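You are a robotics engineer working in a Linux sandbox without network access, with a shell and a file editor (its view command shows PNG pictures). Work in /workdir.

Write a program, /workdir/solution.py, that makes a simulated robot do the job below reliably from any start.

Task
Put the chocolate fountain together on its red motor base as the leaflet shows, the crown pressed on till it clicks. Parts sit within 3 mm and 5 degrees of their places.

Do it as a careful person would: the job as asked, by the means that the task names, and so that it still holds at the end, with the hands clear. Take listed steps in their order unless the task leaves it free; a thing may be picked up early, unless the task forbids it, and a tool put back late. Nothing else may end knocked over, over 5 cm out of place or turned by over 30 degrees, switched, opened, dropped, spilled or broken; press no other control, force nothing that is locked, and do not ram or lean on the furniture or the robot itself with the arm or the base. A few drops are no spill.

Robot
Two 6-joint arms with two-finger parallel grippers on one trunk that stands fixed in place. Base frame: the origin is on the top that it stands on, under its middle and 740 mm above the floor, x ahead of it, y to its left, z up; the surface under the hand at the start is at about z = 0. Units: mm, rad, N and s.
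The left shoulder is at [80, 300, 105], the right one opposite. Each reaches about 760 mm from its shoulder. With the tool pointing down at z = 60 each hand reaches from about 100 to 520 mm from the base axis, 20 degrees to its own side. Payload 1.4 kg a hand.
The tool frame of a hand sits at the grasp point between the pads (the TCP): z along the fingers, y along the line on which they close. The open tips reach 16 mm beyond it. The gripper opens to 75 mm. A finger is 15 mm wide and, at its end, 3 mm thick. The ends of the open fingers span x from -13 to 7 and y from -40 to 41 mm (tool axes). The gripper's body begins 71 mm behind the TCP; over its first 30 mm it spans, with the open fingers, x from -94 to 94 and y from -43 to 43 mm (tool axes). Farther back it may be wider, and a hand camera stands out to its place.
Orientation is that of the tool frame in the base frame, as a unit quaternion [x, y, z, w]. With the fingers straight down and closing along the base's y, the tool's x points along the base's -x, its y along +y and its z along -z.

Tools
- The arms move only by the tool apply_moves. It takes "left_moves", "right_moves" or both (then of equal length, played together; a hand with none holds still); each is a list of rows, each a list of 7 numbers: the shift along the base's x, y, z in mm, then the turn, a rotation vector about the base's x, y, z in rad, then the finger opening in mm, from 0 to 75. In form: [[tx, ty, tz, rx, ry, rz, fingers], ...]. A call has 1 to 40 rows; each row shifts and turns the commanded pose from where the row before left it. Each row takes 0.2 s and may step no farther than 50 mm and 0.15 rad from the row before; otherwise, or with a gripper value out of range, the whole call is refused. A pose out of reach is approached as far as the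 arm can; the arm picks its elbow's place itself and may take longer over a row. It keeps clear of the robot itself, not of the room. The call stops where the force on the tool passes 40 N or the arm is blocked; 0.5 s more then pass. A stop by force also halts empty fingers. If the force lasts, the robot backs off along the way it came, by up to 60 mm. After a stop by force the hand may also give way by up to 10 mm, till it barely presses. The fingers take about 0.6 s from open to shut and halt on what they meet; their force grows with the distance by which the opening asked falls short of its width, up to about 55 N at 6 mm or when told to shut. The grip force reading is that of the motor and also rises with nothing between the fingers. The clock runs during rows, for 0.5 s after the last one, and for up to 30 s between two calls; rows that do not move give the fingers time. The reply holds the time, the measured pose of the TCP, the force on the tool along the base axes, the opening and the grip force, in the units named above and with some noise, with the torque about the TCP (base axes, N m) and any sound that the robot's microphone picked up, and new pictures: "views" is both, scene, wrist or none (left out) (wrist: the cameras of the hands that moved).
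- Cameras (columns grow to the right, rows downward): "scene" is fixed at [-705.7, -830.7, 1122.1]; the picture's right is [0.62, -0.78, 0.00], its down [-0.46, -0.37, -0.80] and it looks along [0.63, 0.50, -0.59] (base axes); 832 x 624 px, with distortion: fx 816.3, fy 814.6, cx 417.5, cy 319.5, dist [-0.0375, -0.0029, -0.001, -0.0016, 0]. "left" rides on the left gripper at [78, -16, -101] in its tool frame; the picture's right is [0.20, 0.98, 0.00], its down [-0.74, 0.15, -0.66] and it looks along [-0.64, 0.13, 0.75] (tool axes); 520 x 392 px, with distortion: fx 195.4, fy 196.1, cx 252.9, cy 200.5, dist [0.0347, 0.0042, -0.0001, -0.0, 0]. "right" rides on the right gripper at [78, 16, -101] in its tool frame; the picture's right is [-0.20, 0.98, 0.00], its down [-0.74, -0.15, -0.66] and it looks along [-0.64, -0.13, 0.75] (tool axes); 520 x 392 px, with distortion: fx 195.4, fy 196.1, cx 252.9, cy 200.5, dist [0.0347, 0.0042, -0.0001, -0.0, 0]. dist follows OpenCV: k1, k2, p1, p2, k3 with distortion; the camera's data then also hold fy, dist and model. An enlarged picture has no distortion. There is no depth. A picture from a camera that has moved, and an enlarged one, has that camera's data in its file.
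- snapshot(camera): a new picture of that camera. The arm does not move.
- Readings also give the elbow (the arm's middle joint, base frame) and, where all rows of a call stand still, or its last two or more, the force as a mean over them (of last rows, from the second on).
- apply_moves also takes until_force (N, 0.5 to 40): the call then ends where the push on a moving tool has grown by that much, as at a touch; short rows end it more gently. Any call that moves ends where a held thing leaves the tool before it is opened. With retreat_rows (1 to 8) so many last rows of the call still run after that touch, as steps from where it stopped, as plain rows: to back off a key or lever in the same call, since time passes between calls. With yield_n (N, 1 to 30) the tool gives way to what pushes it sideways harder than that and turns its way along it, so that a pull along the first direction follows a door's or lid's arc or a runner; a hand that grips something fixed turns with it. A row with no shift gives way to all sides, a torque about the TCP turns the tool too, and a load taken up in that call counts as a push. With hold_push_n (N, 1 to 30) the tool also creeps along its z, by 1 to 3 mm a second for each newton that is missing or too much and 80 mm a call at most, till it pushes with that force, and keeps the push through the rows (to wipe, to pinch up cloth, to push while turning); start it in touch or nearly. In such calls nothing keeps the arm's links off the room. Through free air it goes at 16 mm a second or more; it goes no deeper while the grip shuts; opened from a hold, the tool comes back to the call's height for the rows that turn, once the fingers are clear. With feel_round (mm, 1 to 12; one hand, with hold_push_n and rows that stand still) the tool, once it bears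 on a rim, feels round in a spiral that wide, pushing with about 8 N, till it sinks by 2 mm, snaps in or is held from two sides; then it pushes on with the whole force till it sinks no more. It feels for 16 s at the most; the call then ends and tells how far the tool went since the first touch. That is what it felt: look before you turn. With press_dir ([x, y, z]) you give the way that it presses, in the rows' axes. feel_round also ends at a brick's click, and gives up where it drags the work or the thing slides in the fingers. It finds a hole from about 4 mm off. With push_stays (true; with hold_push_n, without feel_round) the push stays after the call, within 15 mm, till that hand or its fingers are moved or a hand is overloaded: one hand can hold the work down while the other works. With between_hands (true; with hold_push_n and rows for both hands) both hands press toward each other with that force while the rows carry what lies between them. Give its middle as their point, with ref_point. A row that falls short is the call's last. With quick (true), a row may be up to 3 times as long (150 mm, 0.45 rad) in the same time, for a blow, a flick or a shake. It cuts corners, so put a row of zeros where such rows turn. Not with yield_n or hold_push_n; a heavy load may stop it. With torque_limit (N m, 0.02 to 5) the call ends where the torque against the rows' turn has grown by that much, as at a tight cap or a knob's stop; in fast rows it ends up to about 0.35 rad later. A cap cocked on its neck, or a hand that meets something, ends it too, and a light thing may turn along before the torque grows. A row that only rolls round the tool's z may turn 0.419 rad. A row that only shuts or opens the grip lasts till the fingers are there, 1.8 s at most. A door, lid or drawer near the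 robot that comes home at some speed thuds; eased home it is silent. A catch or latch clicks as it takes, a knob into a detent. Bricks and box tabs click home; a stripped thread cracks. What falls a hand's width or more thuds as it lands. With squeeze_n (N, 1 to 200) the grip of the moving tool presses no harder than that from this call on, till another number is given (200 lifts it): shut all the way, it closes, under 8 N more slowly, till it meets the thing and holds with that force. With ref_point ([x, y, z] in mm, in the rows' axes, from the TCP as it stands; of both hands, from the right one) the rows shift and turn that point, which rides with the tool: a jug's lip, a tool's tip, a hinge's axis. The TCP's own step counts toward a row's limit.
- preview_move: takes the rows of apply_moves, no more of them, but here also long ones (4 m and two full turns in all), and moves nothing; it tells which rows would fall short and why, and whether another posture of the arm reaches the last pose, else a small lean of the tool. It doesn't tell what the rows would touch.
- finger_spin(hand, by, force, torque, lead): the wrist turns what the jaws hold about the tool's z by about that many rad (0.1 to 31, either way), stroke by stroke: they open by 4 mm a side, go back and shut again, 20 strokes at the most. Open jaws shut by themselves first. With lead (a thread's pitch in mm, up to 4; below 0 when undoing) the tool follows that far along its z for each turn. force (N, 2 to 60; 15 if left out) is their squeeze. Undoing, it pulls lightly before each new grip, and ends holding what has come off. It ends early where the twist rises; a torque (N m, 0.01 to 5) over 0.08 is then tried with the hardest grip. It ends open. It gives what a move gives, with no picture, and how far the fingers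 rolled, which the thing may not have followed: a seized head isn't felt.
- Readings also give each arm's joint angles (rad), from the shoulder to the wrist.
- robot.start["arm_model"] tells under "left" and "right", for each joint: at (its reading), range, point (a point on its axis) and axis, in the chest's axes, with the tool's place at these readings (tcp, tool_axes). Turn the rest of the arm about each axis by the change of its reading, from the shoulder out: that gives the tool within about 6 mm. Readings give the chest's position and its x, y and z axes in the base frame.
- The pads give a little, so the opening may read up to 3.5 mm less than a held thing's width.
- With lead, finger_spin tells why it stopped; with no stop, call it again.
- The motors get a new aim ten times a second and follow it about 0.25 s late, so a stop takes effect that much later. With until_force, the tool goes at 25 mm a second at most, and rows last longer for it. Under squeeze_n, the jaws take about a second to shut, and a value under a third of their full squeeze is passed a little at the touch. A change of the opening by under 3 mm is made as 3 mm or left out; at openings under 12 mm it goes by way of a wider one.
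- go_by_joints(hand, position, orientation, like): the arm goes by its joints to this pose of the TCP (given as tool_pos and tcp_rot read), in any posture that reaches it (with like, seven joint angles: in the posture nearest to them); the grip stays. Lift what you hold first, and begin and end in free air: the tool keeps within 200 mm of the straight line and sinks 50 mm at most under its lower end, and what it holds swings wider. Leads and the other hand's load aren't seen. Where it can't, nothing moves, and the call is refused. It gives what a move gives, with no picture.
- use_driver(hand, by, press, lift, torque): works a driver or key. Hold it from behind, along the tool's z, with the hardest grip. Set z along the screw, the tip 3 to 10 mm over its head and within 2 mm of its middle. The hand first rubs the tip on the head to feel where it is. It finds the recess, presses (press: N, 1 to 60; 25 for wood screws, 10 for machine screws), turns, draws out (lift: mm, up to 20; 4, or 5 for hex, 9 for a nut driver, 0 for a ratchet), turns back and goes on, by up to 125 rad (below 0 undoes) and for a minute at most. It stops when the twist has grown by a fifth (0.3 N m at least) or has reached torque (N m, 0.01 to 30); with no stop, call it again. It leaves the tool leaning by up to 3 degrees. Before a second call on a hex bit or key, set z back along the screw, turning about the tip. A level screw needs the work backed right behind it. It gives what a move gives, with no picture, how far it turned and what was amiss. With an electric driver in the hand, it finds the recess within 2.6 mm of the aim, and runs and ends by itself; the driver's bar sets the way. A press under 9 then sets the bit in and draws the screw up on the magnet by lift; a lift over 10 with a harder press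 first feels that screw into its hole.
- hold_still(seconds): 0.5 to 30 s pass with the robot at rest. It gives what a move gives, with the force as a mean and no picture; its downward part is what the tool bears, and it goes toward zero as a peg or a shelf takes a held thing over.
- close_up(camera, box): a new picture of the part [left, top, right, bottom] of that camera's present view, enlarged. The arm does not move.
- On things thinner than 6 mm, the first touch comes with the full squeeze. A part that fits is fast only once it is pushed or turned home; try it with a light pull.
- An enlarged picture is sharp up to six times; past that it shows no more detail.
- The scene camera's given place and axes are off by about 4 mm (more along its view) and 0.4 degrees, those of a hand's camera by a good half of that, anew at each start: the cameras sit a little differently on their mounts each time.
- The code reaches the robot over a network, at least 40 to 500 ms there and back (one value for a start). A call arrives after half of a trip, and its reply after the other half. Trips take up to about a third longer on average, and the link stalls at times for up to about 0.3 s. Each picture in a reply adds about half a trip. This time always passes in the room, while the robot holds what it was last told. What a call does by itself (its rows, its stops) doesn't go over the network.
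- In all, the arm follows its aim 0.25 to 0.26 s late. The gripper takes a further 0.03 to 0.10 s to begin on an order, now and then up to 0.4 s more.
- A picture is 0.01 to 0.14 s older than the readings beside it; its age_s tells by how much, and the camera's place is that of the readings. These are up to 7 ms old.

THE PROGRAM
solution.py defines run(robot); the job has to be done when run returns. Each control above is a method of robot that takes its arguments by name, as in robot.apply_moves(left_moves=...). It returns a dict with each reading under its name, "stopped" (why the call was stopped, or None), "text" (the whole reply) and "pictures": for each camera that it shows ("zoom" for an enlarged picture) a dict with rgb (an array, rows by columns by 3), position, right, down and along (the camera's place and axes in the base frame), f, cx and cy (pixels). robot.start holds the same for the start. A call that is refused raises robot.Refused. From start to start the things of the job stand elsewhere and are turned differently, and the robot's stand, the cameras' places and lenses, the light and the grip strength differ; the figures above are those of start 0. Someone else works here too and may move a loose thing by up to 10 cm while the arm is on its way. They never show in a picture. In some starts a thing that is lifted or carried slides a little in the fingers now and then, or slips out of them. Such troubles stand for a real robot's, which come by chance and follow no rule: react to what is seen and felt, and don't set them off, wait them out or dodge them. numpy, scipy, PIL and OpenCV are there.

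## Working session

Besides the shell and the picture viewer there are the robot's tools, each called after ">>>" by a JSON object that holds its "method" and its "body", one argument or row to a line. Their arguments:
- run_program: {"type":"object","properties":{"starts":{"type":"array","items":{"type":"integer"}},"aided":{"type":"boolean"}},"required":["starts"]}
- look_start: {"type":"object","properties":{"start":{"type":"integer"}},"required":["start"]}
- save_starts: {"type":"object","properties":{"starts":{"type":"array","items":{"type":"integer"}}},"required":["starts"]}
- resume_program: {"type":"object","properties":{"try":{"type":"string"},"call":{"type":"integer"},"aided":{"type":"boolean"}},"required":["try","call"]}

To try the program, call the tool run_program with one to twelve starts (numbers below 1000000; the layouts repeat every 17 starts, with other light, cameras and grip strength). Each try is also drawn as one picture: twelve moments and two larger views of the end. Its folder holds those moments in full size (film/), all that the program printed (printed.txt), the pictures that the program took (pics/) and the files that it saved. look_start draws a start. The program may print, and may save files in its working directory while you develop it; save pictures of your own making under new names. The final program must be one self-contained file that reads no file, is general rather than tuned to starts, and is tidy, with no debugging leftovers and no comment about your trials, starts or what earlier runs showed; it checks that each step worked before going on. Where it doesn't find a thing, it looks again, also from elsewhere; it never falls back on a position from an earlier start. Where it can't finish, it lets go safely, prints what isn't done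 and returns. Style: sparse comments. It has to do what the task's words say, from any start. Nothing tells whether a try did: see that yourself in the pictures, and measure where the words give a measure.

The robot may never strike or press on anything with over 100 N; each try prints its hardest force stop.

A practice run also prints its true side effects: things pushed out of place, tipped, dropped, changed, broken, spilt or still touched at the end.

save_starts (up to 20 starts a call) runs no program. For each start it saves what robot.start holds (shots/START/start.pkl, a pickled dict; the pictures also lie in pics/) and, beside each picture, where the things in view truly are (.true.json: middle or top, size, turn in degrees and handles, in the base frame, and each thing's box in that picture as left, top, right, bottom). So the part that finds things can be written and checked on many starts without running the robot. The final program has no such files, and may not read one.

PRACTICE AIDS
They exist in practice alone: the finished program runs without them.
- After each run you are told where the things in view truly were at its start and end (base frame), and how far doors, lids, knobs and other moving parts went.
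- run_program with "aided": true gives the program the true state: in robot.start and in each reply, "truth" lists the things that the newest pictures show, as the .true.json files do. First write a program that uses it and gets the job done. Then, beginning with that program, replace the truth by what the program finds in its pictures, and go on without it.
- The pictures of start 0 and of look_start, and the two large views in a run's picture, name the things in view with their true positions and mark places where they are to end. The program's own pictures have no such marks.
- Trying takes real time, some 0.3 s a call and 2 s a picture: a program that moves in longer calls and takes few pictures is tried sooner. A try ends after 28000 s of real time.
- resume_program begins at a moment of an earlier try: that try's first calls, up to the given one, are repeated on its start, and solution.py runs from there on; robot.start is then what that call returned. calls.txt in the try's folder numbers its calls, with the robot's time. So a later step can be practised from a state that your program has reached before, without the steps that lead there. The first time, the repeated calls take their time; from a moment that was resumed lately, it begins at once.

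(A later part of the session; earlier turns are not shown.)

```bash
cd /workdir && cat src/e_belief.py src/f_arm.py src/g_plan.py
```

```text
class Belief:
    """One Gaussian estimate of the arms' and cameras' errors and of the parts' poses."""

    def __init__(self):
        self.x, self.P, self.slots = np.zeros(0), np.zeros((0, 0)), {}

    def add(self, key, sigmas):
        self.slots[key] = slice(len(self.x), len(self.x) + len(sigmas))
        self.x, self.P = np.r_[self.x, np.zeros(len(sigmas))], block_diag(self.P, np.diag(np.square(sigmas)))

    def __getitem__(self, key):
        return self.x[self.slots[key]]

    def columns(self, key, block):
        J = np.zeros((len(block), len(self.x)))
        J[:, self.slots[key]] = block
        return J

    def loosen(self, key, sigmas):
        self.P[self.slots[key], self.slots[key]] += np.diag(np.square(sigmas))

    def forget(self, key, keep, sigmas):
        """Keeps only a share of what is known of an entry; the rest is zero give or take sigmas."""
        scale = np.ones(len(self.x))
        scale[self.slots[key]] = keep
        self.x, self.P = scale * self.x, scale[:, None] * self.P * scale
        self.loosen(key, sigmas * np.sqrt(1 - np.square(keep)))

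    def learn(self, row, miss, sigma):
        """Takes in that a measure, which goes with row x, is truly greater by miss."""
        gain = self.P @ row / (row @ self.P @ row + sigma ** 2)
        self.x, self.P = self.x + gain * miss, self.P - np.outer(gain, row @ self.P)

    def absorb(self, H, S, match):
        """Takes in a fit that was made with the prior S on the twist H x."""
        gain = self.P @ H.T @ np.linalg.inv(S)
        self.x = self.x + gain @ match.twist
        self.P = self.P - gain @ (S - np.linalg.inv(match.info + np.linalg.inv(S))) @ gain.T
        self.P = (self.P + self.P.T) / 2


class Rider:
    """Something with an uncertain pose that stands on the table or rides on a hand or a part."""

    def __init__(self, belief, name, sigmas, pivot, on=None):
        self.belief, self.name, self.pivot, self.on = belief, name, pivot, on
        belief.add(name, sigmas)

    def carrier(self):
        return self.on.pose() if self.on else (np.zeros(3), np.eye(3))

    def correction(self):
        error = self.belief[self.name]
        E = rot(error[3:])
        return E, self.pivot + error[:3] - E @ self.pivot

    def jacobian(self):
        p, R = self.carrier()
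        pivot = p + R @ (self.pivot + self.belief[self.name][:3])
        J = self.belief.columns(self.name, shifted(-pivot) @ block_diag(R, R))
        return J + self.on.jacobian() if self.on else J


class Part(Rider):
    """A part of the fountain; its freedom says how it can move where it is."""
    STANDING = np.array([1, 1, 0, 0, 0, 0])
    LYING = np.array([1, 1, 0, 0, 0, 0.012])
    PROPPED = np.array([1, 1, 0.8, 0.014, 0.014, 0.012])
    SEATED = np.array([0.35, 0.35, 0.4, 0.002, 0.002, 0])
    ASKEW = np.array([1, 1, 1, 0.02, 0.02, 0.02])
    HELD = np.array([1, 0.5, 1, 0.01, 0.025, 0.01])

    def __init__(self, belief, name):
        super().__init__(belief, name, np.zeros(6), np.zeros(3))
        self.freedom, self.lifted = np.zeros(6), False
        self.drop()

    def drop(self):
        self.guess, self.on, self.lost = None, None, True

    def put(self, body, freedom, doubt, on=None):
        """Starts a new estimate; the body is given in the axes of what it rides on."""
        self.belief.forget(self.name, 0, doubt * freedom + ([0.2] * 3 + [0.001] * 3))
        self.guess, self.freedom, self.on, self.lost = body, freedom, on, False
        self.pivot = np.zeros(3) if freedom is self.HELD else body.foot

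    def lay(self, body, doubt):
        freedom = self.STANDING if not body.lying else self.PROPPED if self.name == "tower" else self.LYING
        self.put(resting(self.name, body.middle, body.axis), freedom, doubt)

    def loosen(self, doubt):
        self.belief.loosen(self.name, doubt * self.freedom)

    def rock(self):
        """A seated part may have shifted within its play."""
        if self.freedom is self.SEATED:
            self.belief.forget(self.name, np.array([0.85, 0.85, 1, 0, 0, 0]), self.SEATED)

    @property
    def local(self):
        return self.guess.moved(*self.correction())

    @property
    def body(self):
        p, R = self.carrier()
        return self.local.moved(R, p)

    def pose(self):
        body = self.body
        return body.foot, rot(swing(UP, body.axis))


class Camera(Rider):
    def __init__(self, belief, name, picture, hand=None):
        self.lens = View(picture)
        p, R = hand.chain.forward(hand.q) if hand else (np.zeros(3), np.eye(3))
        self.axes = rot(rotvec(self.lens.axes.T)).T @ R
        sigmas = [1.6] * 3 + [0.004] * 3 if hand else [4] * 3 + [0.006] * 3
        super().__init__(belief, name, sigmas, (self.lens.eye - p) @ R, hand)

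    def aim(self, view=None):
        """Gives a view the camera's present pose."""
        view = view or self.lens
        (p, R), (E, t) = self.carrier(), self.correction()
        view.eye, view.axes = R @ (E @ self.pivot + t) + p, self.axes @ (R @ E).T
        return view

    def read(self, picture):
        """The view in a picture; its camera data are also the finest reading of the arm."""
        view = View(picture)
        if self.on:
            R = rot(rotvec(view.axes.T @ self.axes))
            self.on.note(view.eye - R @ self.pivot, R)
        return self.aim(view)
HAND_BALLS = np.array([(x, y, -72, 17) for x in (-80, -44, -8) for y in (-30, 0, 30)]
                      + [(-44, 0, z, 33) for z in (-105, -135, -166)] + [(x, 0, -118, 12) for x in (0, 22, 44)], float)
FINGER_BALLS = np.array([(-2, 2, 10, 6), (-6, 4, -4, 10), (-6, 8, -24, 13), (-28, 7, -20, 11), (-7, 12, -46, 14),
                         (-34, 12, -42, 14), (-60, 12, -45, 14), (-82, 12, -55, 12)], float)
# Link, share of its length, offset from its line, radius.
LINK_BALLS = [(0, 0, 0, 48), (0, 0.33, 0, 42), (0, 0.66, 0, 42), (1, 0, 0, 48), (1, 0.07, 55, 42), (1, 0.28, 44, 38),
              (1, 0.5, 31, 36), (1, 0.75, 15, 38), (2, 0, 0, 42), (2, 0.5, 0, 40), (2, 1, 0, 36)]


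class Arm:
    """One arm: what its readings mean in truth, and how to steer its sticky joints."""
    SLOP = np.array([2.5, 1.5, 1.5, 2, 2, 3]) / 1000
    FRICTION = np.array([6, 10, 11, 11, 8, 7]) / 1000
    STIFFNESS = np.array([80, 80, 80, 10, 10, 10]) * 1000

    def __init__(self, robot, side, belief):
        self.robot, self.side, self.belief = robot, side, belief
        self.chain = Chain(robot.start["arm_model"][side])
        self.lag = np.outer([-1, 1], self.FRICTION)
        self.load = self.grip = self.camera = self.q = None
        self.heard, self.pinch, self.wary = "", 0, False
        belief.add((side, "offset"), [0.015, 0.02, 0.025, 0.055, 0.04, 0.06])
        belief.add((side, "sag"), [0, 0.03, 0.04, 0.06, 0.04, 0])
        belief.add((side, "slop"), self.SLOP)
        belief.add((side, "mount"), [11, 5, 5, 0.005, 0.012, 0.001])
        self.read(robot.start)
        self.command, self.width = self.q, 75

    def read(self, reply):
        self.note(np.array(reply[self.side + "_tool_pos"]), Rotation.from_quat(reply[self.side + "_tcp_rot"]).as_matrix())
        self.opening, self.force = reply[self.side + "_opening"], np.array(reply[self.side + "_wrist_force"])
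        self.heard += str(reply.get("heard") or "")

    def note(self, p, R):
        q = self.chain.inverse(p, R)[0]
        if self.q is not None:
            self.travelled(np.abs(q - self.q))
        self.q = q

    def travelled(self, way):
        """The gears' play is new after a move, and the model of the arm is a little less sure."""
        self.belief.forget((self.side, "slop"), np.exp(-np.maximum(way - 0.0015, 0) / 0.01), self.SLOP)
        self.belief.loosen((self.side, "offset"), 0.0012 * np.sqrt(way))

    def error(self, q):
        offset, sag, slop = (self.belief[self.side, key] for key in ("offset", "sag", "slop"))
        return offset + slop + sag * self.chain.screws(q)[1]

    def mount(self):
        error = self.belief[self.side, "mount"]
        E = rot(error[3:])
        return E, self.chain.foot + error[:3] - E @ self.chain.foot

    def links(self, q):
        (E, t), (*points, R) = self.mount(), self.chain.links(q + self.error(q))
        return [p @ E.T + t for p in points] + [E @ R]

    def pose(self, q=None):
        return self.links(self.q if q is None else q)[-2:]

    def jacobian(self):
        screws, lever = self.chain.screws(self.q + self.error(self.q))
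        blocks = dict(offset=screws.T, slop=screws.T, sag=screws.T * lever, mount=shifted(-self.chain.foot))
        return sum(self.belief.columns((self.side, key), block) for key, block in blocks.items())

    def solve(self, p, R):
        """The readings at which the tool truly has a pose, and their room to the limits."""
        E, t = self.mount()
        q, room = self.chain.inverse((p - t) @ E, E.T @ R)
        q = q - self.error(q - self.error(q))
        return q, np.minimum(room + 0.04, np.minimum(q - self.chain.low, self.chain.high - q).min(-1))

    def balls(self, q, opening, load=None):
        """Centres and radii of balls that cover the arm's links, then its hand and the load (in tool axes)."""
        *joints, p, R = self.links(q)
        local = [HAND_BALLS, [(*(self.camera.pivot + [6, 0, -8]), 17)]]
        local += [(FINGER_BALLS + [0, opening / 2, 0, 0]) * [1, s, 1, 1] for s in (1, -1)]
        if load is not None:
            local.append(np.insert(load.cloud(25), 3, 3, axis=1))
        local = np.vstack(local)
        normal = unit(np.cross(joints[2] - joints[1], polar(q[..., 0] + np.pi / 2)))
        links = np.stack([joints[i] + t * (joints[i + 1] - joints[i]) + off * normal for i, t, off, _ in LINK_BALLS], -2)
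        hand = p[..., None, :] + local[:, :3] @ np.swapaxes(R, -1, -2)
        return np.concatenate([links, hand], -2), np.r_[[b[3] for b in LINK_BALLS], local[:, 3]]

    def blockers(self, q=None):
        q = self.q if q is None else q
        centres, radii = self.balls(q, self.opening)
        n = len(LINK_BALLS) + len(HAND_BALLS)
        used = np.r_[:len(LINK_BALLS), n - 3:n + 1]
        links = Balls(np.vstack([centres[used], self.chain.foot + 40 * UP]), np.r_[radii[used], 50])
        return hand_hulls(*self.pose(q), self.opening) + [links]

    def rows(self, commands):
        P, R = self.chain.forward(np.vstack([self.command, commands]))
        return np.c_[np.diff(P, axis=0), rotvec(R[1:] @ R[:-1].transpose(0, 2, 1)), np.full(len(commands), self.width)]

    def play(self, commands, **options):
        """Sends joint commands as rows."""
        rows = self.rows(commands)
        splits = np.maximum(norm(rows[:, :3], axis=1) / 42, norm(rows[:, 3:6], axis=1) / 0.13).astype(int) + 1
        commands = np.vstack([np.linspace(a, b, n + 1)[1:] for a, b, n in zip([self.command, *commands], commands, splits)])
        for batch in batches(commands, 40):
            reply = self.robot.apply_moves(**{self.side + "_moves": self.rows(batch).tolist()}, **options)
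            self.read(reply)
            halt = reply["stopped"] or "out of reach" in reply["text"]
            self.command = self.q if halt else batch[-1]
            if self.load and abs(self.opening - self.pinch) > 3.5:
                self.pinch = self.opening
                raise Trouble("the %s slipped in the fingers" % self.load.name)
            if halt:
                self.wary = True
                raise Trouble("the %s arm was held up (%s)" % (self.side, reply["stopped"] or "out of reach"))

    def follow(self, path, free=True):
        """Goes along a path of readings, leading each joint by its friction; in free air it learns that lead."""
        steps = np.diff(np.vstack([self.q, path]), axis=0)
        way = np.abs(steps).sum(0)
        up = 0.5 + 0.5 * np.sign(steps) * (way > 0.0012)
        self.play(path + self.lag[0] * (1 - up) + self.lag[1] * up, **(dict(until_force=30) if self.wary and free else {}))
        if free:
            miss = np.clip(path[-1] - self.q, -0.05, 0.05)
            gain = np.where(np.abs(miss) > 0.008, 0.6, 0.25)
            self.lag += gain * miss * np.array([1 - 0.3 * up[-1], 0.7 + 0.3 * up[-1]])

    def sweep(self, *postures, pace=1.0):
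        """Readings row by row along straight lines in joint space, eased at both ends."""
        path = []
        for a, b in zip((self.q,) + postures, postures):
            line = np.linspace(a, b, 12)
            P, R = self.chain.forward(line)
            turn = norm(rotvec(R[1:] @ R[:-1].transpose(0, 2, 1)), axis=1).max()
            n = int(11 * max(norm(np.diff(P, axis=0), axis=1).max() / 24, turn / 0.07) / pace) + 1
            path.append(a + np.outer(0.5 - 0.5 * np.cos(np.pi * np.arange(1, n + 1) / n), b - a))
        return np.vstack(path)

    def glide(self, p, R, stride=8.0, free=True):
        """Takes the tool along a straight line to a pose."""
        p0, R0 = self.pose()
        turn = rotvec(R @ R0.T)
        t = np.linspace(0, 1, int(max(norm(p - p0) / stride, norm(turn) / 0.04)) + 2)[1:, None]
        path, room = self.solve(p0 + t * (p - p0), rot(t * turn) @ R0)
        if room.min() < -0.02 or np.abs(np.diff(np.vstack([self.q, path]), axis=0)).max() > 0.3:
            raise OutOfReach("the %s hand cannot go that way" % self.side)
        self.follow(path, free)

    def fingers(self, width, **options):
        self.width = width
        self.play(np.array([self.command] * 2), **options)

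    def push(self, rest, point, force):
        """Leans the joints from a resting command so that a point of the hand presses straight down."""
        levers = (self.chain.screws(self.q + self.error(self.q))[0] @ shifted(point).T)[:, 2]
        self.play(np.linspace(self.command, rest - force * levers / self.STIFFNESS, 4)[1:])
MAST = Balls(np.r_[[[0, 0, 20], [0, 0, 70]], np.linspace([-5, 0, 115], [-175, 0, 580], 16), [[-165, 0, 640], [-135, 0, 710]]],
             np.r_[52, 45, [26] * 16, 40, 75])
PADS = {"basin": (0, 0, 15.5), "auger": (-3, 0, 9)}
TIP = (3.5, 0, 15.5)
PIN = 31.7
HEADINGS = np.arange(36) * np.pi / 18


def pose_for(load, foot, axis, R):
    """The tool pose nearest the axes R that gives a load this foot and axis."""
    R = rot(swing(R @ load.axis, axis)) @ R
    return foot - R @ load.foot, R


class Grip:
    """How a part is meant to sit in the fingers: pinched at a height where it has a width, its axis tilted to them."""

    def __init__(self, name, height, width, tilt):
        self.height, self.width, self.open = height, width, min(width + 25, 75)
        axis = np.array([-np.sin(tilt), 0, -np.cos(tilt)])
        self.load = Body(name, PADS.get(name, TIP) - height * axis, axis)

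    def poses(self, body):
        x, _, z = -self.load.axis
        if body.lying:
            R = about(body.axis, rad([0, -12, 12, -24, 24])) @ hand_rotation(bearing(x * body.axis), 0)
        else:
            R = hand_rotation(HEADINGS, np.arctan2(x * body.axis[2], z * body.axis[2]))
        return pose_for(self.load, body.foot, body.axis, R)


def grips(name, height, width, *tilts):
    return [Grip(name, height, width, tilt) for tilt in rad(tilts)]


class Step:
    """How a part is put on. Heights are those of its foot above its support's foot. At each gate's height the
    part's mouth has to pass an edge, with no more sideways error than the gate allows."""

    def __init__(self, support, hover, gates, seat, holds, mouth=0.0, stop=-1.5, guided=False, depths=(7,), rests=None):
        self.support, self.hover, self.gates, self.seat, self.grips = support, hover, gates, seat, holds
        self.mouth, self.stop, self.guided, self.depths = mouth, seat + stop, guided, depths
        self.rests = [seat] + (rests or [height for height, _ in gates])


STEPS = {
    "basin": Step("base", 112, [(101, 4), (88, 1.5)], 67, grips("basin", 7, 25.6, 30, 20, 38)),
    "tower": Step("basin", 46, [(33, 4), (19.1, 0.7)], 2.3, grips("tower", 72, 44, 42, 50, 58)),
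    "large": Step("tower", 164, [(135.5, 4), (105.2, 2.6), (75.2, 1.2)], 43.5, grips("large", 23, 50, 48, 44, 54),
                  mouth=18.5, guided=True),
    "medium": Step("tower", 164, [(135.5, 2.6), (105.2, 1.2)], 75.7, grips("medium", 23, 45, 42, 48, 35, 54),
                   mouth=18.5, guided=True),
    "small": Step("tower", 164, [(135.5, 0.6)], 105.7, grips("small", 23, 40, 42, 48, 35, 54), mouth=18.5),
    "auger": Step("tower", 166, [(154, 1.8)], 19, grips("auger", 148, 12, 80, 90, 73, 100), stop=3, depths=(7, 13),
                  rests=[PIN]),
    "crown": Step("tower", 188, [(169.4, 2), (154, 0.6)], 144.4, grips("crown", 5, 40, 42, 48, 35)),
}
LYING_GRIPS = {"auger": grips("auger", 70, 22, 90, -90, 105, -70, -115) + grips("auger", 10, 22.7, 90, -90, -70, 110),
               "tower": grips("tower", 138, 34, 70, 58) + grips("tower", 78, 44, 90, -90, 110, -70),
               "crown": grips("crown", 10, 40, 90, -90, 115, -115, 62, -62)}


def relay_grips(body):
    """Grips for moving a part on the table; those for an upturned crown can lay it on its side."""
    if body.lying:
        return LYING_GRIPS[body.name]
    if body.axis[2] < 0:
        return grips("crown", 12, 40, 228, 232, 133)
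    usual = STEPS[body.name].grips[0]
    return grips(body.name, usual.height, usual.width, *((40, 55, 28) if body.name == "tower" else (35, 20, 48, 6)))


class Space:
    """What an arm has to keep clear of."""

    def __init__(self, arm, points, balls):
        self.arm, self.tree = arm, KDTree(np.vstack(points))
        self.centres, self.radii = np.vstack([c for c, _ in balls]), np.concatenate([r for _, r in balls])

    def gap(self, q, opening, load=None):
        """The least distance from the arm at these readings to anything else, up to 40 mm."""
        C, r = self.arm.balls(q, opening, load)
        gap = np.minimum(self.tree.query(C, distance_upper_bound=95)[0] - r, 40)
        n = len(LINK_BALLS)
        rigid = n + len(HAND_BALLS) + 1
        gap[..., :3] = 40
        gap[..., :rigid] = np.minimum(gap[..., :rigid], C[..., :rigid, 2] - r[:rigid] + 6)
        gap[..., rigid:] = np.minimum(gap[..., rigid:], C[..., rigid:, 2] - r[rigid:] + 18)
        squares = (C * C).sum(-1)[..., None] - 2 * C @ self.centres.T + (self.centres ** 2).sum(1)
        gap = np.minimum(gap, (np.sqrt(np.maximum(squares, 0)) - self.radii).min(-1) - r - 8)
        own = np.concatenate([C[..., :4, :], np.broadcast_to(self.arm.chain.foot + 40 * UP, C[..., :1, :].shape)], -2)
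        apart = norm(C[..., n:, None, :] - own[..., None, :, :], axis=-1).min(-1) - r[n:] - 52
        return np.minimum(gap.min(-1), apart.min(-1))

    def merit(self, p, R, opening, load=None):
        """How good each row of poses is to pass through; below zero it won't do."""
        q, room = self.arm.solve(p, np.broadcast_to(R, p.shape + (3,)))
        room = room.min(-1)
        merit = np.full(len(q), -9.0)
        ok = room > 0.05
        if ok.any():
            gap = np.concatenate([self.gap(some, opening, load).min(-1) for some in batches(q[ok], 100)])
            ease = 1 - 0.25 * np.abs(q[ok, :, 4]).max(-1) - 0.06 * np.abs(q[ok, :, 5]).max(-1)
            merit[ok] = np.minimum((gap - 3) / 25, 1) * np.minimum(room[ok] / 0.22, 1) * ease
        return merit

    def route(self, goal, opening, load=None):
        """Postures on a free way to the goal, or None."""
        arm, start = self.arm, self.arm.q
        tilts = [np.arccos(np.clip(-arm.pose(q)[1][2, 2], -1, 1)) for q in (start, goal)]
        yaw, out, z = combinations(np.linspace(start[0], goal[0], 3), [170, 270, 370], [170, 260, 340, 420])
        tilt = np.maximum(np.mean(tilts), (z - 110) / 300)
        vias, room = arm.solve(arm.chain.foot + out[:, None] * polar(yaw) + np.outer(z, UP), hand_rotation(yaw, tilt))
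        lifted = [arm.solve(p + np.outer([50, 100, 160], UP), np.array([R] * 3)) for p, R in map(arm.pose, (start, goal))]
        vias, room = (np.concatenate(a) for a in zip((vias, room), *lifted))
        vias = vias[room > 0.05]
        nodes = np.vstack([start, goal, vias[self.gap(vias, opening, load) > 12]])
        for clearance in (24, 14, 6):
            way = self.search(nodes, clearance, opening, load)
            if way:
                return nodes[way[1:]]
        return None

    def search(self, nodes, clearance, opening, load):
        """The shortest chain of free straight moves from the first posture to the second."""
        ends = self.gap(nodes, opening, load) - 3
        cost = norm((nodes[:, None] - nodes) * [1.5, 1.5, 1.2, 0.8, 0.6, 0.3], axis=-1) + 0.15
        checked = set()
        for _ in range(200):
            total, previous = dijkstra(cost, indices=0, return_predecessors=True)
            if not np.isfinite(total[1]):
                break
            way = [1]
            while way[0]:
                way.insert(0, previous[way[0]])
            for i, j in set(zip(way, way[1:])) - checked:
                checked.add((i, j))
                t = np.linspace(0, 1, int(cost[i, j] * 22) + 3)
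                rise = 3 * clearance * cost[i, j]
                need = np.minimum(clearance, np.minimum(ends[i] + rise * t, ends[j] + rise * (1 - t)))
                if (self.gap(nodes[i] + np.outer(t, nodes[j] - nodes[i]), opening, load) < need).any():
                    cost[i, j] = 0
                    break
            else:
                return way
        return None
```

```bash
cd /workdir && cat src/h_bench.py src/i_find.py src/j_survey.py
```

```text
class Bench:
    """The robot, the parts and what else stands on the table, as far as the cameras tell."""

    def __init__(self, robot):
        self.robot, self.belief = robot, Belief()
        pictures = robot.start["pictures"]
        self.arms = [Arm(robot, side, self.belief) for side in ("left", "right")]
        for arm in self.arms:
            arm.camera = Camera(self.belief, arm.side, pictures[arm.side], arm)
        self.scene = Camera(self.belief, "scene", pictures["scene"])
        self.parts = {name: Part(self.belief, name) for name in SHAPES}
        self.stack = [self.parts["base"]]
        self.clutter = np.zeros((0, 3))

    def other(self, arm):
        return self.arms[arm is self.arms[0]]

    def known(self, but=()):
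        return [part for part in self.parts.values() if part.guess and part not in but]

    def settle(self, camera, view=None):
        """Brings a view up to date with the estimate."""
        view = camera.aim(view)
        view.blockers = [MAST] + [b for arm in self.arms for b in arm.blockers()]
        return view

    def picture(self, camera, points=None, border=0.0):
        """A new view, enlarged on the points if any are given."""
        if points is None:
            return self.settle(camera, camera.read(self.robot.snapshot(camera=camera.name)["pictures"][camera.name]))
        lens = camera.aim()
        uv = lens.project(points)
        uv = uv[lens.inside(uv, 0)]
        if not len(uv):
            return self.picture(camera)
        low, high = uv.min(0), uv.max(0)
        share = ((high - low + 2 * border * lens.scale(points.mean(0)) + 8) / lens.size).max()
        half = np.clip(max(share, lens.scale(points.mean(0)) / 5.5), 1 / 6, 1) * lens.size / 2
        centre = np.clip((low + high) / 2, half, lens.size - half)
        box = [int(round(v)) for v in (*(centre - half), *(centre + half))]
        return self.settle(camera, camera.read(self.robot.close_up(camera=camera.name, box=box)["pictures"]["zoom"]))

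    def doubt(self, camera, part, play=0.1):
        """How a part's pose before a camera depends on the estimate, and its covariance."""
        middle = part.body.middle
        H = shifted(middle) @ (part.jacobian() - camera.jacobian())
        depth = (middle - camera.aim().eye) * (0.012 if part.name == "auger" else 0.003)
        noise = block_diag(play ** 2 * np.eye(3) + np.outer(depth, depth), 0.004 ** 2 * np.eye(3))
        return H, H @ self.belief.P @ H.T + noise

    def spread(self, camera, part):
        """How far from the estimate a part may show, across the line of sight."""
        H = np.cross(unit(part.body.middle - camera.aim().eye), self.doubt(camera, part)[0][:3].T)
        return np.sqrt(np.diag(H.T @ self.belief.P @ H).max())

    def measure(self, camera, view, part, doubts=(0, 2.5, 7), along=()):
        """Fits a part, and others along with it, allowing for ever larger moves; returns None where it is hidden."""
        self.settle(camera, view)
        group = [part, *(p for p in along if p is not part)]
        others, before = [p.body for p in self.known(group)], self.belief.P
        good = 0.43 if part.name in ("auger", "tower") else 0.5
        best, share = None, view.sees(part.body.cloud(15), others).mean()
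        for doubt in [doubt for doubt in doubts if min(doubt, 7) <= 28 * share]:
            self.belief.P = before.copy()
            part.loosen(doubt)
            H, S = self.doubt(camera, part, 0.5 if group[1:] else 0.1)
            match = fit(view, [p.body for p in group], S, others)
            if match.count < 30:
                break
            strain = match.twist @ np.linalg.solve(S, match.twist)
            score = match.score - 0.018 * min(doubt, 7)
            if best is None or score - 0.004 * strain > best[0]:
                best = score - 0.004 * strain, score, match, H, S, self.belief.P
            if match.score > good + 0.1 and strain < 16:
                break
        self.belief.P = before
        if best is None:
            return None
        _, score, match, H, S, P = best
        if score < good:
            return False if share > 0.25 else None
        self.belief.P = P
        self.belief.absorb(H, S, match)
        return True

    def look(self, camera, *parts, doubts=(0, 2.5, 7), focus=None):
        """Takes a picture of some parts and measures each; the fountain is first found as a whole."""
        stacked = [part for part in parts if part in self.stack]
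        unsure = stacked and self.stack[1:] and self.spread(camera, stacked[0]) > 1.2
        points = np.vstack([part.body.cloud(25) for part in (*parts, *(self.stack if unsure else ()))])
        if focus is not None and not unsure:
            points = points[norm(points - focus, axis=1) < 60]
        if not self.settle(camera).sees(points).any():
            return [None] * len(parts)
        view = self.picture(camera, points, 3 + 3 * max(self.spread(camera, part) for part in parts))
        whole = unsure and self.measure(camera, view, self.stack[0], along=self.stack)
        found = [self.measure(camera, view, part, (0,) if part in self.stack[1:] else doubts) for part in parts]
        return [True if whole and part in stacked else result for part, result in zip(parts, found)]

    def likeliest(self, part, cameras, choices, spread=(2, 2, 2, 0.04, 0.04, 0.04), favour=0.0):
        """The index of the pose of a part that the cameras bear out best, or None, and the views taken."""
        points = np.vstack([body.cloud(25) for body in choices])
        views = [(camera, self.picture(camera, points, 12)) for camera in cameras if self.settle(camera).sees(points).any()]
        others, scores = [p.body for p in self.known([part])], np.zeros(len(choices))
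        for camera, view in views:
            for i, body in enumerate(choices):
                match = fit(view, [body], spread, others)
                paint = likeness(view, match.bodies[0], np.zeros((1, 3)), others)[0][0] if part.name == "crown" else 1
                scores[i] += max(match.score * min(paint / 0.3, 1) - 0.4, -0.05) * (match.count >= 30)
        self.note(part.name, scores)
        scores[0] += favour
        return scores.argmax() if scores.max() > 0.12 else None, views

    def space(self, arm, but=(), hollow=None, postures=None):
        """The obstacles for an arm, less some parts and a column round a point."""
        other = self.other(arm)
        points = [part.body.cloud(9) for part in self.known(but) if part.on not in self.arms]
        if hollow is not None:
            points = [P[norm(level(P - hollow), axis=1) > 45] for P in points]
        balls = [other.balls(q, other.width, other.load and other.load.local) for q in postures or [other.q]]
        return Space(arm, [self.clutter, *points], [(MAST.centres, MAST.radii), *balls])
PAINT = dict(base="red", crown="red", tower="pale", auger="dark", basin="steel", large="steel", medium="steel", small="steel")
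TIERS = ("large", "medium", "small")
CELL = 5
TABLE = np.stack(np.meshgrid(np.arange(-60, 760, CELL), np.arange(-850, 900, CELL), 0.0, indexing="ij"), -1)[:, :, 0]


@functools.lru_cache(12)
def paint_maps(view):
    """Which pixels show the table's wood, and which have each of the parts' colours."""
    hsv = cv2.cvtColor(cv2.GaussianBlur(view.rgb.astype(np.float32) / 255, (0, 0), 0.8), cv2.COLOR_RGB2HSV)
    hue, sat, value = np.moveaxis(hsv, 2, 0)
    uv = view.project(np.array(combinations(np.linspace(80, 450, 30), np.linspace(-450, 500, 60), [0])).T)
    h, s, v = view.sample(hsv, uv[None])[0].T
    bare = view.inside(uv) & (h > 25) & (h < 55) & (s > 0.2) & (s < 0.8) & (v > 0.25)
    h, s = (np.median(np.r_[x[bare], [usual] * 20]) for x, usual in ((h, 36), (s, 0.5)))
    glare = np.clip((value - 0.85) / 0.15, 0, 1)
    wood = (hue > h - 11) & (hue < h + 10 + 10 * glare) & (sat > 0.55 * s) & (sat < s + 0.33) & (value > 0.2)
    return dict(wood=wood, red=((hue < 17) | (hue > 340)) & (sat > 0.45) & (value > 0.12),
                pale=(sat < 0.8 * s) & (value > 0.3), steel=sat < 0.75 * s, dark=value < 0.42,
                paper=(sat < 0.45 * s) & (value > 0.45),
                sheen=~wood & (value > 0.97) & (hue > 40) & (hue < 63) & (sat > 0.08))


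def likeness(view, body, shifts, others=()):
    """For a body at each shift: how much of it has its colour, and how much of the table round it is bare."""
    maps, cloud = paint_maps(view), body.cloud(body.shape.radius / 2)
    inner = 0.9 * (cloud[np.linspace(0, len(cloud) - 1, 30).astype(int)] - body.middle) + body.middle
    ways = polar(np.arange(33) * np.pi / 16)
    rim = level(cloud[(cloud @ ways.T).argmax(0)]) + 12 * ways
    run = np.r_[0, np.cumsum(norm(np.diff(rim, axis=0), axis=1))]
    ring = np.array([np.interp(np.arange(18) * run[-1] / 18, run, x) for x in rim.T]).T
    shares = []
    for layers, paint in (([inner], PAINT[body.name]), ([ring, ring + cloud[:, 2].max() * UP], "wood")):
        seen = np.array([view.sees(shifts[0] + P, others) if len(shifts) == 1 else [True] for P in layers])
        hits = view.lookup(maps[paint], shifts[:, None, None] + np.array(layers)) & seen
        shares.append(hits.any(1).mean(1) / max(seen.any(0).mean(), 0.5))
    return shares


def auger_likeness(view, body):
    """Near 1 where a dark rod is thick at its foot, ribbed further on and thin at its top."""
    side = body.frame(view.eye)[1]

    def dark(low, high, *offsets):
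        height, offset = combinations(np.linspace(low, high, 15), offsets)
        return view.lookup(paint_maps(view)["dark"], body.foot + np.outer(height, body.axis) + np.outer(offset, side)).mean()

    filled = [dark(5, 125, 0), dark(3, 14, -7, 7), dark(128, 155, 0)]
    empty = [dark(138, 157, -10, 10), dark(-25, -10, 0), dark(170, 185, 0)]
    return 1.15 * np.prod(np.minimum(0.3 + np.r_[filled, 1 - np.array(empty)], 1))


def table_scores(view, body, places):
    """How well a body, shifted to each place, matches the colours and edges of a view."""
    scores = np.concatenate([np.prod(likeness(view, body, some), 0) for some in batches(places, 2000)])
    scores = np.minimum(scores / 0.4, 1)
    scores[scores < 0.4] = 0
    cells = np.where(scores[:, None] > 0, np.rint(places / 45) * 45, np.nan)
    for cell in np.unique(cells[scores > 0], axis=0):
        here = (cells == cell).all(1)
        line = Outline(view, [body.moved(shift=cell)], (), cell, 4.0)
        uv = line.uv + np.einsum("nij,mj->mni", line.motion[..., :3], places[here] - cell)
        scores[here] *= view.edge_score(uv, line.normal, 4).sum(1) / (len(line.uv) + 20)
    return scores


def judge(view, body, others):
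    """Fits a body on the table; returns how well it then matches, and the body."""
    rise, tip = (10, 0.16) if body.name == "tower" else (1.5, 0.01)
    spread = [12, 12, rise, tip, tip, 0.06] if body.lying else [7, 7, 3, 0.01, 0.01, 0.01]
    match = fit(view, [body], spread, others)
    body = match.bodies[0]
    paint, bare = likeness(view, body, np.zeros((1, 3)), others)
    merit = match.score * min(match.count / 40, 1) * min(paint[0] / 0.5, 1) * min(bare[0] / 0.5, 1)
    if body.name == "auger":
        merit *= auger_likeness(view, body)
    return merit, resting(body.name, body.middle, body.axis)


def vote(view, body, others):
    """How far a view speaks for a body on the table, against nothing and against what looks much like it."""
    clear = (view.sees(body.cloud(15), others).mean() - (0.5 if body.lying else 0.25)) / 0.4
    if clear <= 0 or view.scale(body.middle) < 0.3:
        return 0
    merit, body = judge(view, body, others)
    rivals = [resting(name, body.middle) for name in TIERS if name != body.name and body.name in TIERS]
    if body.lying and body.name != "crown":
        rivals = [resting(body.name, body.middle, -body.axis)]
    bar = max([0.45] + [judge(view, rival, others)[0] for rival in rivals if merit > 0.45])
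    return max(merit - bar, -0.12) * min(clear, 1)


def sightings(view, name, others, lying):
    """Places on the table where a view seems to show a part, as (merit, body), the best first."""
    shape = SHAPES[name]
    places = TABLE.reshape(-1, 3)
    middles = places + (SIDES[name] if lying else shape.height / 2) * UP
    near = cv2.dilate(paint_maps(view)[PAINT[name]].astype(np.uint8), np.ones((9, 9)))
    places = places[view.sees(middles) & view.lookup(near, middles)]
    for body in others:
        if not body.lying:
            places = places[norm(level(places - body.foot), axis=1) > body.shape.radius + 0.7 * shape.radius]
    if not len(places):
        return []
    axes = polar(np.arange(24) * np.pi / 24) if lying else [UP]
    scores = np.array([table_scores(view, resting(name, 0 * UP, axis), places) for axis in axes])
    score, turn, found = scores.max(0), scores.argmax(0), []
    while len(found) < 4 + 6 * lying and score.max() > 0.05:
        i = score.argmax()
        score[norm(places - places[i], axis=1) < 40] = 0
        for axis in (axes[turn[i]], -axes[turn[i]]) if lying else axes:
            found.append(judge(view, resting(name, places[i], axis), others))
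    return sorted(found, key=lambda f: -f[0])


def disc(radius):
    return cv2.getStructuringElement(cv2.MORPH_ELLIPSE, (2 * int(radius / CELL) + 1,) * 2)


def skyline(heights):
    """Points on the tops and sides of a height map of the table."""
    heights, places = cv2.dilate(heights, np.ones((2, 2)))[::2, ::2], TABLE[::2, ::2]
    floor = cv2.erode(heights, np.ones((3, 3)))
    return np.vstack([(places + (heights - drop)[..., None] * UP)[(heights - drop >= floor) & (heights > drop)]
                      for drop in range(0, 300, 15)])
class Survey(Bench):
    """Finds the parts and maps what else stands on the table."""
    SWEEPS = [((-65, -20, 25), (240, 240, 0.45)), ((-85, -40, 5, 50, 80), (185, 195, 0.3))]

    def __init__(self, robot):
        super().__init__(robot)
        self.bare, self.seen, self.white = (np.zeros(TABLE.shape[:2], int) for _ in range(3))
        self.setbacks = 0
        self.own = (np.abs(TABLE[..., 0] - 20) < 70) & (np.abs(TABLE[..., 1]) < 430)
        self.clutter = skyline(np.clip(165 + 1.8 * (TABLE[..., 0] - 480), 165, 290) * ~self.own)

    def travel(self, arm, goal):
        route = self.space(arm).route(goal, arm.width, arm.load and arm.load.local)
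        if route is None:
            raise Trouble("there is no free way for the %s arm" % arm.side)
        arm.follow(arm.sweep(*route, pace=0.7 if arm.load else 1.0))
        arm.wary = False

    def park(self, arm):
        outward = np.sign(arm.chain.foot[1])
        yaw, out = combinations(outward * np.array([0.7, 0.2, 1.2, -0.3]), [190, 250])
        p, R = arm.chain.foot + out[:, None] * polar(yaw) + 300 * UP, hand_rotation(yaw, 0.65)
        merit = self.space(arm).merit(p[:, None], R[:, None], arm.width)
        i = np.argmax(merit - 0.02 * np.arange(len(p)) + arm.wary * RNG.uniform(0, 0.5, len(p)))
        goal = arm.solve(p[i], R[i])[0]
        if np.abs(goal - arm.q).max() > 0.05:
            self.travel(arm, goal)

    def rise(self):
        for arm in self.arms:
            p, R = arm.pose()
            arm.glide(p + 60 * UP, about(np.cross(UP, polar(arm.q[0])), -0.25) @ R)

    def overview(self):
        return self.scene, self.picture(self.scene, TABLE[12:-30:10, 60:-35:10].reshape(-1, 3) + 50 * UP, 40)

    def outlooks(self, yaws, stance):
        """Yields views of the table, from the fixed camera and from each hand as it turns."""
        out, z, tilt = np.array([stance, (200, 290, 0.65), (200, 360, 0.95)]).T
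        for arm in self.arms:
            self.park(arm)
        yield self.overview()
        for arm in self.arms:
            for yaw in np.sign(arm.chain.foot[1]) * rad(yaws):
                P, R = arm.chain.foot + np.outer(out, polar(yaw)) + np.outer(z, UP), hand_rotation(yaw, tilt)
                for i in np.flatnonzero(self.space(arm).merit(P[:, None], R[:, None], arm.width) > 0.1)[:1]:
                    with contextlib.suppress(Trouble):
                        self.travel(arm, arm.solve(P[i], R[i])[0])
                    yield arm.camera, self.picture(arm.camera)
                    if abs(yaw) == rad(abs(yaws[0])):
                        yield self.overview()
            self.park(arm)

    def review(self, camera, view):
        """Measures the known parts in a view, and with them the camera; tells whether any was found."""
        parts = [p for p in self.known() if p.on not in self.arms and view.sees(p.body.cloud(25)).mean() > 0.3]
        parts.sort(key=lambda p: norm(p.body.middle - view.eye) / np.sqrt(p.body.shape.radius))
        if parts[1:]:
            self.measure(camera, view, parts[0], (0,), along=parts)
        found = [self.measure(camera, view, part, (0,)) for part in parts]
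        self.settle(camera, view)
        return any(found)

    def identify(self, part, views, clues, fallen):
        """Weighs the places where the views show a part; returns the best one's support and body."""
        others = [p.body for p in self.known([part])]
        for lying in [True] if part.name == "auger" else [False, True][:1 + (fallen and part.name in SIDES)]:
            clues += [(body, []) for merit, body in sightings(views[-1], part.name, others, lying)[:2] if merit > 0.35]
        for body, votes in clues:
            votes += [vote(view, body, others) for view in views[len(votes):]]
        free = [(sum(votes), body) for body, votes in clues if all(norm(body.middle - b.middle) > 40 for b in others)]
        return max(free, key=lambda clue: clue[0], default=(0, None))

    def find(self, parts, first=False):
        """Looks round until the parts are found; the first time it also maps the whole table."""
        views, clues = [], {part: [] for part in parts}
        for part in parts:
            part.drop()
        for sweep, enough in zip(self.SWEEPS, (0.2 if self.setbacks < 2 else 0.5, 0.2)):
            charts = []
            for camera, view in self.outlooks(*sweep):
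                steady = self.review(camera, view) or camera is self.scene
                views.append(view)
                for part in [part for part in parts if not part.guess]:
                    support, body = self.identify(part, views, clues[part], not first)
                    if support > enough:
                        part.lay(body, 12)
                        self.measure(camera, view, part, (0,))
                if steady or any(self.spread(camera, part) < 10 for part in self.known()):
                    charts.append(self.settle(camera, view))
                if not first and all(part.guess for part in parts):
                    break
            for view in charts:
                self.chart(view)
            self.map_clutter()
            if all(part.guess for part in parts):
                return True
        return False

    def find_fountain(self):
        """Finds the base again, with all that is on it."""
        base = self.stack[0]
        if not self.stack[1:]:
            return self.find([base])
        views = (pair for sweep in self.SWEEPS for pair in self.outlooks(*sweep))
        base.lost = not any(self.measure(camera, view, base, (0, 10, 50), along=self.stack) for camera, view in views)
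        return not base.lost

    def chart(self, view):
        """Notes where a view shows the bare table and where something else."""
        maps = paint_maps(view)
        covered = np.zeros(maps["wood"].shape, np.uint8)
        for part in self.known():
            uv = view.project(part.body.cloud(15))
            if view.inside(uv).any():
                cv2.fillConvexPoly(covered, cv2.convexHull(uv[uv[:, 0] > -1e4].astype(np.int32)), 1)
        seen = view.sees(TABLE.reshape(-1, 3)).reshape(self.bare.shape) & ~view.lookup(cv2.dilate(covered, disc(25)), TABLE)
        seen &= ~view.lookup(maps["sheen"], TABLE)
        self.bare += seen & view.lookup(cv2.erode(np.uint8(maps["wood"]), np.ones((2, 2))), TABLE)
        self.white += seen & view.lookup(maps["paper"], TABLE)
        self.seen += seen

    def map_clutter(self):
        """What never showed as bare table is taken for a box, or for a leaflet leaning back where it is white."""
        for part in self.known():
            if part.on is None:
                near = KDTree(level(part.body.cloud(12))).query(TABLE, distance_upper_bound=18)[0]
                self.bare += np.isfinite(near)
        taken = cv2.morphologyEx(np.uint8((self.seen > 0) & (self.bare == 0) & ~self.own), cv2.MORPH_OPEN, disc(12))
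        paper = cv2.morphologyEx(np.uint8(2 * self.white > self.seen) * taken, cv2.MORPH_CLOSE, disc(40))
        paper = cv2.dilate(cv2.morphologyEx(paper, cv2.MORPH_OPEN, disc(90)), disc(40))
        front = np.maximum.accumulate(np.where(taken, -60, TABLE[..., 0]))
        self.heights = taken * np.where((paper > 0) & (front > 150), np.minimum(1.8 * (TABLE[..., 0] - front), 280), 125)
        self.clutter = skyline(self.heights)
```

```bash
cd /workdir && cat src/k_handle.py dev/build.py dev/devlog.py
```

```text
class Handler(Survey):
    """Takes parts up, sets them down and moves them to where they are easier to take."""
    SQUEEZE = 30

    def __init__(self, robot):
        super().__init__(robot)
        self.borders = None

    def whim(self):
        """After a setback, choices are varied."""
        return RNG.uniform(0.4, 1) if self.setbacks else 1.0

    def around(self, arm, part):
        """The obstacles for a hand that works on a part."""
        return self.space(arm, [part], self.stack[0].body.foot if part.on else None)

    def approach(self, body):
        """The distances at which a hand halts on its way to a part."""
        return np.array([95, 45, 15, 0] if body.middle[2] < 82 else [55, 35, 15, 0])

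    def best_grasp(self, space, body, grip):
        P, R = grip.poses(body)
        back = self.approach(body)[[0, 1, 3], None]
        line = np.concatenate([P[:, None] - back * R[:, None, :, 2], P[:, None] + 50 * UP], 1)
        merit = space.merit(line, R[:, None], grip.open)
        i = merit.argmax()
        return merit[i], R[i]

    def take(self, arm, part, grip):
        R = self.best_grasp(self.around(arm, part), part.body, grip)[1]
        arm.grip, arm.width = grip, grip.open

        def goal(back):
            body = part.body
            p, axes = pose_for(grip.load, body.foot, body.axis, R)
            return p - back * axes[:, 2], axes

        far, *halts = self.approach(part.body)
        self.travel(arm, arm.solve(*goal(far))[0])
        if part.name == "crown" and not part.on and (self.setbacks or part.body.axis[2] < 0.7):
            self.check_attitude(arm, part)
        for back in halts + [0] * 4:
            part.loosen(0.5)
            if not self.look(arm.camera, part)[0] and back > 0 and not self.look(self.scene, part, doubts=(0,))[0]:
                raise Lost(part)
            miss = goal(0)[0] - arm.pose()[0]
            if norm(level(miss)) < 1.8 and abs(miss[2]) < 1.3:
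                break
            arm.glide(*goal(back), free=back > 0)
        p, R = arm.pose()
        local, on_table = part.body.moved(R.T, -R.T @ p), part.on is None
        arm.fingers(0, squeeze_n=self.SQUEEZE)
        if abs(arm.opening - grip.width + 1) > 4:
            raise Lost(part)
        pinch, axis = local.at(grip.height) * [1, 0, 1], unit(local.axis * [1, 0, 1])
        part.put(Body(part.name, pinch - grip.height * axis, axis), Part.HELD, 1.5, arm)
        arm.load, arm.pinch, part.lifted = part, arm.opening, True
        self.weigh(arm)
        if on_table:
            for height in (20, 50):
                arm.glide(p + height * UP, R)
            self.look(arm.camera, part)

    def check_attitude(self, arm, part):
        """Only from close by does it show which way up the crown has come to rest."""
        body = part.body
        choices = [resting(part.name, body.middle, axis) for axis in (body.axis, UP, -UP, *polar(HEADINGS[::2]))]
        best, views = self.likeliest(part, [arm.camera], choices, [6, 6, 4, 0.03, 0.03, 0.12], favour=0.04)
        if best:
            part.lay(choices[best], 8)
            self.measure(*views[0], part)
            if part.body.axis @ body.axis < 0.95:
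                raise Trouble("the %s has turned over" % part.name)

    def check_load(self, arm):
        """Finds out whether a hand still has its load, and how far that has slid; tells whether it is held as meant."""
        part, arm.load = arm.load, None
        for _ in range(3):
            with contextlib.suppress(Trouble):
                arm.fingers(0, squeeze_n=self.SQUEEZE)
        if arm.opening < 5:
            part.drop()
            return False
        arm.load, arm.pinch = part, arm.opening
        slides, body = np.arange(-6, 84, 6), part.body
        best, views = self.likeliest(part, [arm.camera, self.scene], [body.moved(shift=-s * body.axis) for s in slides])
        if best is not None:
            part.put(part.local.moved(shift=-slides[best] * part.local.axis), Part.HELD, 2.5, arm)
        for camera, view in views:
            self.measure(camera, view, part)
        return abs(arm.opening - arm.grip.width + 1) < 3 and (best is None or slides[best] < 10)

    def weigh(self, arm):
        self.belief.loosen((arm.side, "sag"), [0, 0.008, 0.01, 0.015, 0.01, 0])

    def withdraw(self, arm):
        """Takes the open hand back from what it held, by the roomiest short way."""
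        p, R = arm.pose()
        ways = np.array([unit(up * UP - back * R[:, 2]) for back, up in ((1, 0), (1, 0.5), (1, 1.5), (0, 1))])
        line = p + ways[:, None] * np.array([[25], [55]])
        q, room = arm.solve(line, np.broadcast_to(R, line.shape + (3,)))
        gap = self.space(arm).gap(q, arm.width)
        merit = np.minimum(gap, 20).sum(1) + 500 * np.minimum(room.min(1) - 0.04, 0)
        if room[merit.argmax()].min() > 0:
            arm.glide(line[merit.argmax(), -1], R, free=False)

    def let_go(self, arm):
        arm.load = None
        arm.fingers(arm.grip.open)
        self.weigh(arm)
        self.withdraw(arm)

    def free_places(self, part, count):
        """Poses for a part on the bare table, well away from everything else."""
        things = KDTree(level(np.vstack([self.clutter, *(p.body.cloud(12) for p in self.known([part]))])))
        places = TABLE[(self.bare > 0) & (TABLE[..., 0] > 100)]
        found, fallen = [], part.body.axis[2] < 0.7
        for place in RNG.permutation(places[(places[:, :2] @ self.borders[:, :2].T + self.borders[:, 2] < 0).all(1)])[:3000]:
            lying = part.name == "auger" or fallen and (part.name == "crown" or part.name == "tower" and len(found) % 3)
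            body = resting(part.name, place, polar(RNG.uniform(-np.pi, np.pi)) if lying else UP)
            cloud = level(body.cloud(20))
            inside = (cloud[:, :2] @ self.borders[:, :2].T + self.borders[:, 2] < 0).all() and cloud[:, 0].min() > 80
            if inside and things.query(cloud)[0].min() > 25:
                found.append(body)
            if len(found) == count:
                break
        return found

    def set_down(self, arm, body):
        part = arm.load
        R = self.best_grasp(self.space(arm), body, arm.grip)[1]
        self.travel(arm, arm.solve(*pose_for(part.local, body.foot + 45 * UP, body.axis, R))[0])
        for height in (30, 15, 5, -1.5):
            part.loosen(0.3)
            for camera in (arm.camera, self.scene):
                self.look(camera, part)
            p, R = pose_for(part.local, body.foot + height * UP, body.axis, R)
            arm.glide(p, R, stride=5, free=False)
            if arm.pose()[0][2] > p[2] + 6:
                break
        part.lay(part.body, 1.5)
        self.let_go(arm)
        self.look(arm.camera, part)

    def put_aside(self, arm):
        """Sets the load down on the table near the hand."""
        space, here = self.space(arm), arm.load.body.middle
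        options = [(self.best_grasp(space, body, arm.grip)[0] / (200 + norm(body.middle - here)), body)
                   for body in self.free_places(arm.load, 150)]
        merit, body = max(options, key=lambda option: option[0], default=(0, None))
        if merit <= 0:
            raise Trouble("there is no room to set the %s down" % arm.load.name)
        self.set_down(arm, body)

    def relay(self, part, finishes):
        """Moves a part to a place where one of the finishes (merit, arm, grip) can take it."""
        spaces = {arm: self.space(arm, [part]) for arm in self.arms}
        starts = [(self.best_grasp(spaces[arm], part.body, grip)[0] * self.whim() * 0.93 ** rank, arm, grip)
                  for arm in self.arms for rank, grip in enumerate(relay_grips(part.body))]
        starts = sorted((s for s in starts if s[0] > 0), key=lambda s: -s[0])[:4]
        best = (0, None, None, None)
        for body in self.free_places(part, 100 if part.body.axis[2] > 0.7 else 400) if starts else ():
            then = max((merit * self.best_grasp(spaces[arm], body, grip)[0] for merit, arm, grip in finishes), default=0)
            for merit, arm, grip in starts:
                if merit * then > best[0]:
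                    merit *= then * self.best_grasp(spaces[arm], body, grip)[0] / (1 + norm(body.middle - part.body.middle) / 1500)
                    best = max(best, (merit, arm, grip, body), key=lambda option: option[0])
        _, arm, grip, body = best
        if arm is None:
            raise Trouble("no hand can get at the %s" % part.name)
        self.take(arm, part, grip)
        self.set_down(arm, body)
import glob,sys
src=''.join(open(f).read().rstrip('\n')+'\n\n\n' for f in sorted(glob.glob('/workdir/src/[a-z]_*.py'))).rstrip('\n')+'\n'
open('/workdir/dev/built.py','w').write(src)
if len(sys.argv)>1 and sys.argv[1]=='final': open('/workdir/solution.py','w').write(src)
else: open('/workdir/solution.py','w').write(open('/workdir/dev/wrap.py').read())
import sys,os,pickle,time,json,glob,traceback,copy
import built as B
from built import *
np.set_printoptions(precision=1,suppress=True,linewidth=170)
NAMES={'fountain motor base':'base','fountain basin':'basin','fountain tower':'tower','large fountain tier':'large','medium fountain tier':'medium','small fountain tier':'small','fountain auger':'auger','fountain crown':'crown'}
CFG=json.load(open('/workdir/dev/cfg.json'))
F=open('log.txt','w',buffering=1)
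def log(*a): print(*a,file=F)
class Proxy:
    def __init__(s,robot): s.__dict__.update(r=robot,n=0,start=robot.start,truth={})
    def __getattr__(s,k):
        f=getattr(s.r,k)
        if k=='Refused': return f
        def g(**kw):
            s.n+=1;r=f(**kw)
            if r.get('stopped'): log('   STOP',s.n,r['stopped'])
            for kk in r:
                if 'out of reach' in kk: log('   STOP',s.n,'SHORT',r[kk])
            if r.get('heard'): log('   SOUND',s.n,r['heard'])
            for t in r.get('truth') or []:
                if t['name'] in NAMES: s.truth[NAMES[t['name']]]=t
            return r
        return g
ST={'k':0,'fits':[]}
_fit=B.fit
def fit2(view,bodies,S,others=(),pivot=None):
    m=_fit(view,bodies,S,others,pivot);ST['fits'].append((m,S));return m
B.fit=fit2
_measure=B.Bench.measure
def measure(self,camera,view,part,*a,**k):
    ST['fits']=[];ok=_measure(self,camera,view,part,*a,**k)
    if not hasattr(view,'id'): ST['k']+=1;view.id=ST['k'];view.im=view.rgb.copy()
    log('      pic%d call%d %s %s %s'%(view.id,self.robot.n,camera.name,part.name+'*'*bool(k.get('along')),ok),' | '.join('%.2f n%d s%.0f %s'%(m.score,m.count,m.twist@np.linalg.solve(S,m.twist),m.twist[:3]) for m,S in ST['fits']))
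    self.settle(camera,view)
    L=Outline(view,[part.body],[p.body for p in self.known([part])],np.zeros(3),5.)
    for u in L.uv: cv2.circle(view.im,tuple(np.rint(u*16).astype(int)),12,(0,255,0) if ok else (255,0,255),-1,cv2.LINE_AA,4)
    os.makedirs('v',exist_ok=True);im=view.im.copy();cv2.putText(im,'%d %s'%(view.id,camera.name),(5,18),0,.6,(255,255,0),2);cv2.imwrite('v/%03d.jpg'%view.id,im[...,::-1])
    return ok
B.Bench.measure=measure
def trace(self,part,target):
    height,error,lean=self.offset(part)
    if part.on in self.arms: error=self.split(part.on,error)
    a=part.on if part.on in self.arms else None;t=self.robot.truth.get(part.name)
    log('  %s call%d h %.1f err %s lean %.1f -> %.1f'%(part.name,self.robot.n,height,error[:2],np.degrees(lean),target),*(('F',a.force,'lag',1e3*(a.command-a.q),'grip %.1f'%a.opening) if a else ()),*((t['foot_top_z'],t['tilt']) if t else ()))
B.Job.trace=trace
_play=B.Arm.play
def play(self,*a,**k):
    o=self.opening;l=self.load
    try: _play(self,*a,**k)
    finally:
        if l and abs(self.opening-o)>1.2: log('   OPENING',self.robot.n,o,self.opening)
B.Arm.play=play
B.Job.note=lambda self,*a: log('NOTE',*[np.round(x,2).tolist() if isinstance(x,np.ndarray) else x for x in a],'call',self.robot.n)
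def wrap(cls,name):
    f=getattr(cls,name)
    def g(self,*a,**k):
        d=lambda x: getattr(x,'side',None) or getattr(x,'name',None) or (round(float(x),2) if isinstance(x,float) else '%.0f'%np.degrees(np.arctan2(-x.load.axis[0],-x.load.axis[2])) if isinstance(x,Grip) else '')
        log(name,*[d(x) for x in a],'call',self.robot.n,'t%.0f'%(time.time()-T0));return f(self,*a,**k)
    setattr(cls,name,g)
T0=time.time()
B.Job.ATTEMPTS=CFG.get('attempts',5)
for n in CFG.get('wrap',[]):
    if hasattr(B.Job,n): wrap(B.Job,n)
def save(job,tag):
    r=job.robot;job.robot=None
    for a in job.arms: a.robot=None
    pickle.dump((job,r.n),open('state_%s.pkl'%tag,'wb'));job.robot=r
    for a in job.arms: a.robot=r
    log('SAVED',tag,'call',r.n)
B.Job.checkpoint=save
if CFG.get('exec'): exec(CFG['exec'])
def main(robot):
    robot=Proxy(robot)
    if CFG.get('raw'): return __import__(CFG['raw']).main(robot,CFG)
    if CFG.get('resume'):
        job,robot.n=pickle.load(open('/workdir/runs/'+CFG['resume'],'rb'));job.robot=robot
        for a in job.arms: a.robot=robot
        if CFG.get('lost'):
            for a in job.arms: a.read(robot.start);a.command=a.q
            p=job.parts[CFG['lost']];p.drop();p.lifted=True;job.setbacks=1
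    else:
        job=Job(robot)
        job.survey()
        log('FOUND',*['%s %s'%(p.name,p.body.middle[:2].round()) for p in job.known()],'call',robot.n)
    try:
        if CFG.get('exp'): return __import__(CFG['exp']).main(job)
        for n in STEPS:
            if job.parts[n] in job.stack: continue
            save(job,n)
            job.install(job.parts[n])
            if n==CFG.get('last'): break
        print('DONE')
    except Exception as e:
        log(traceback.format_exc());print('FAILED',repr(e))
```

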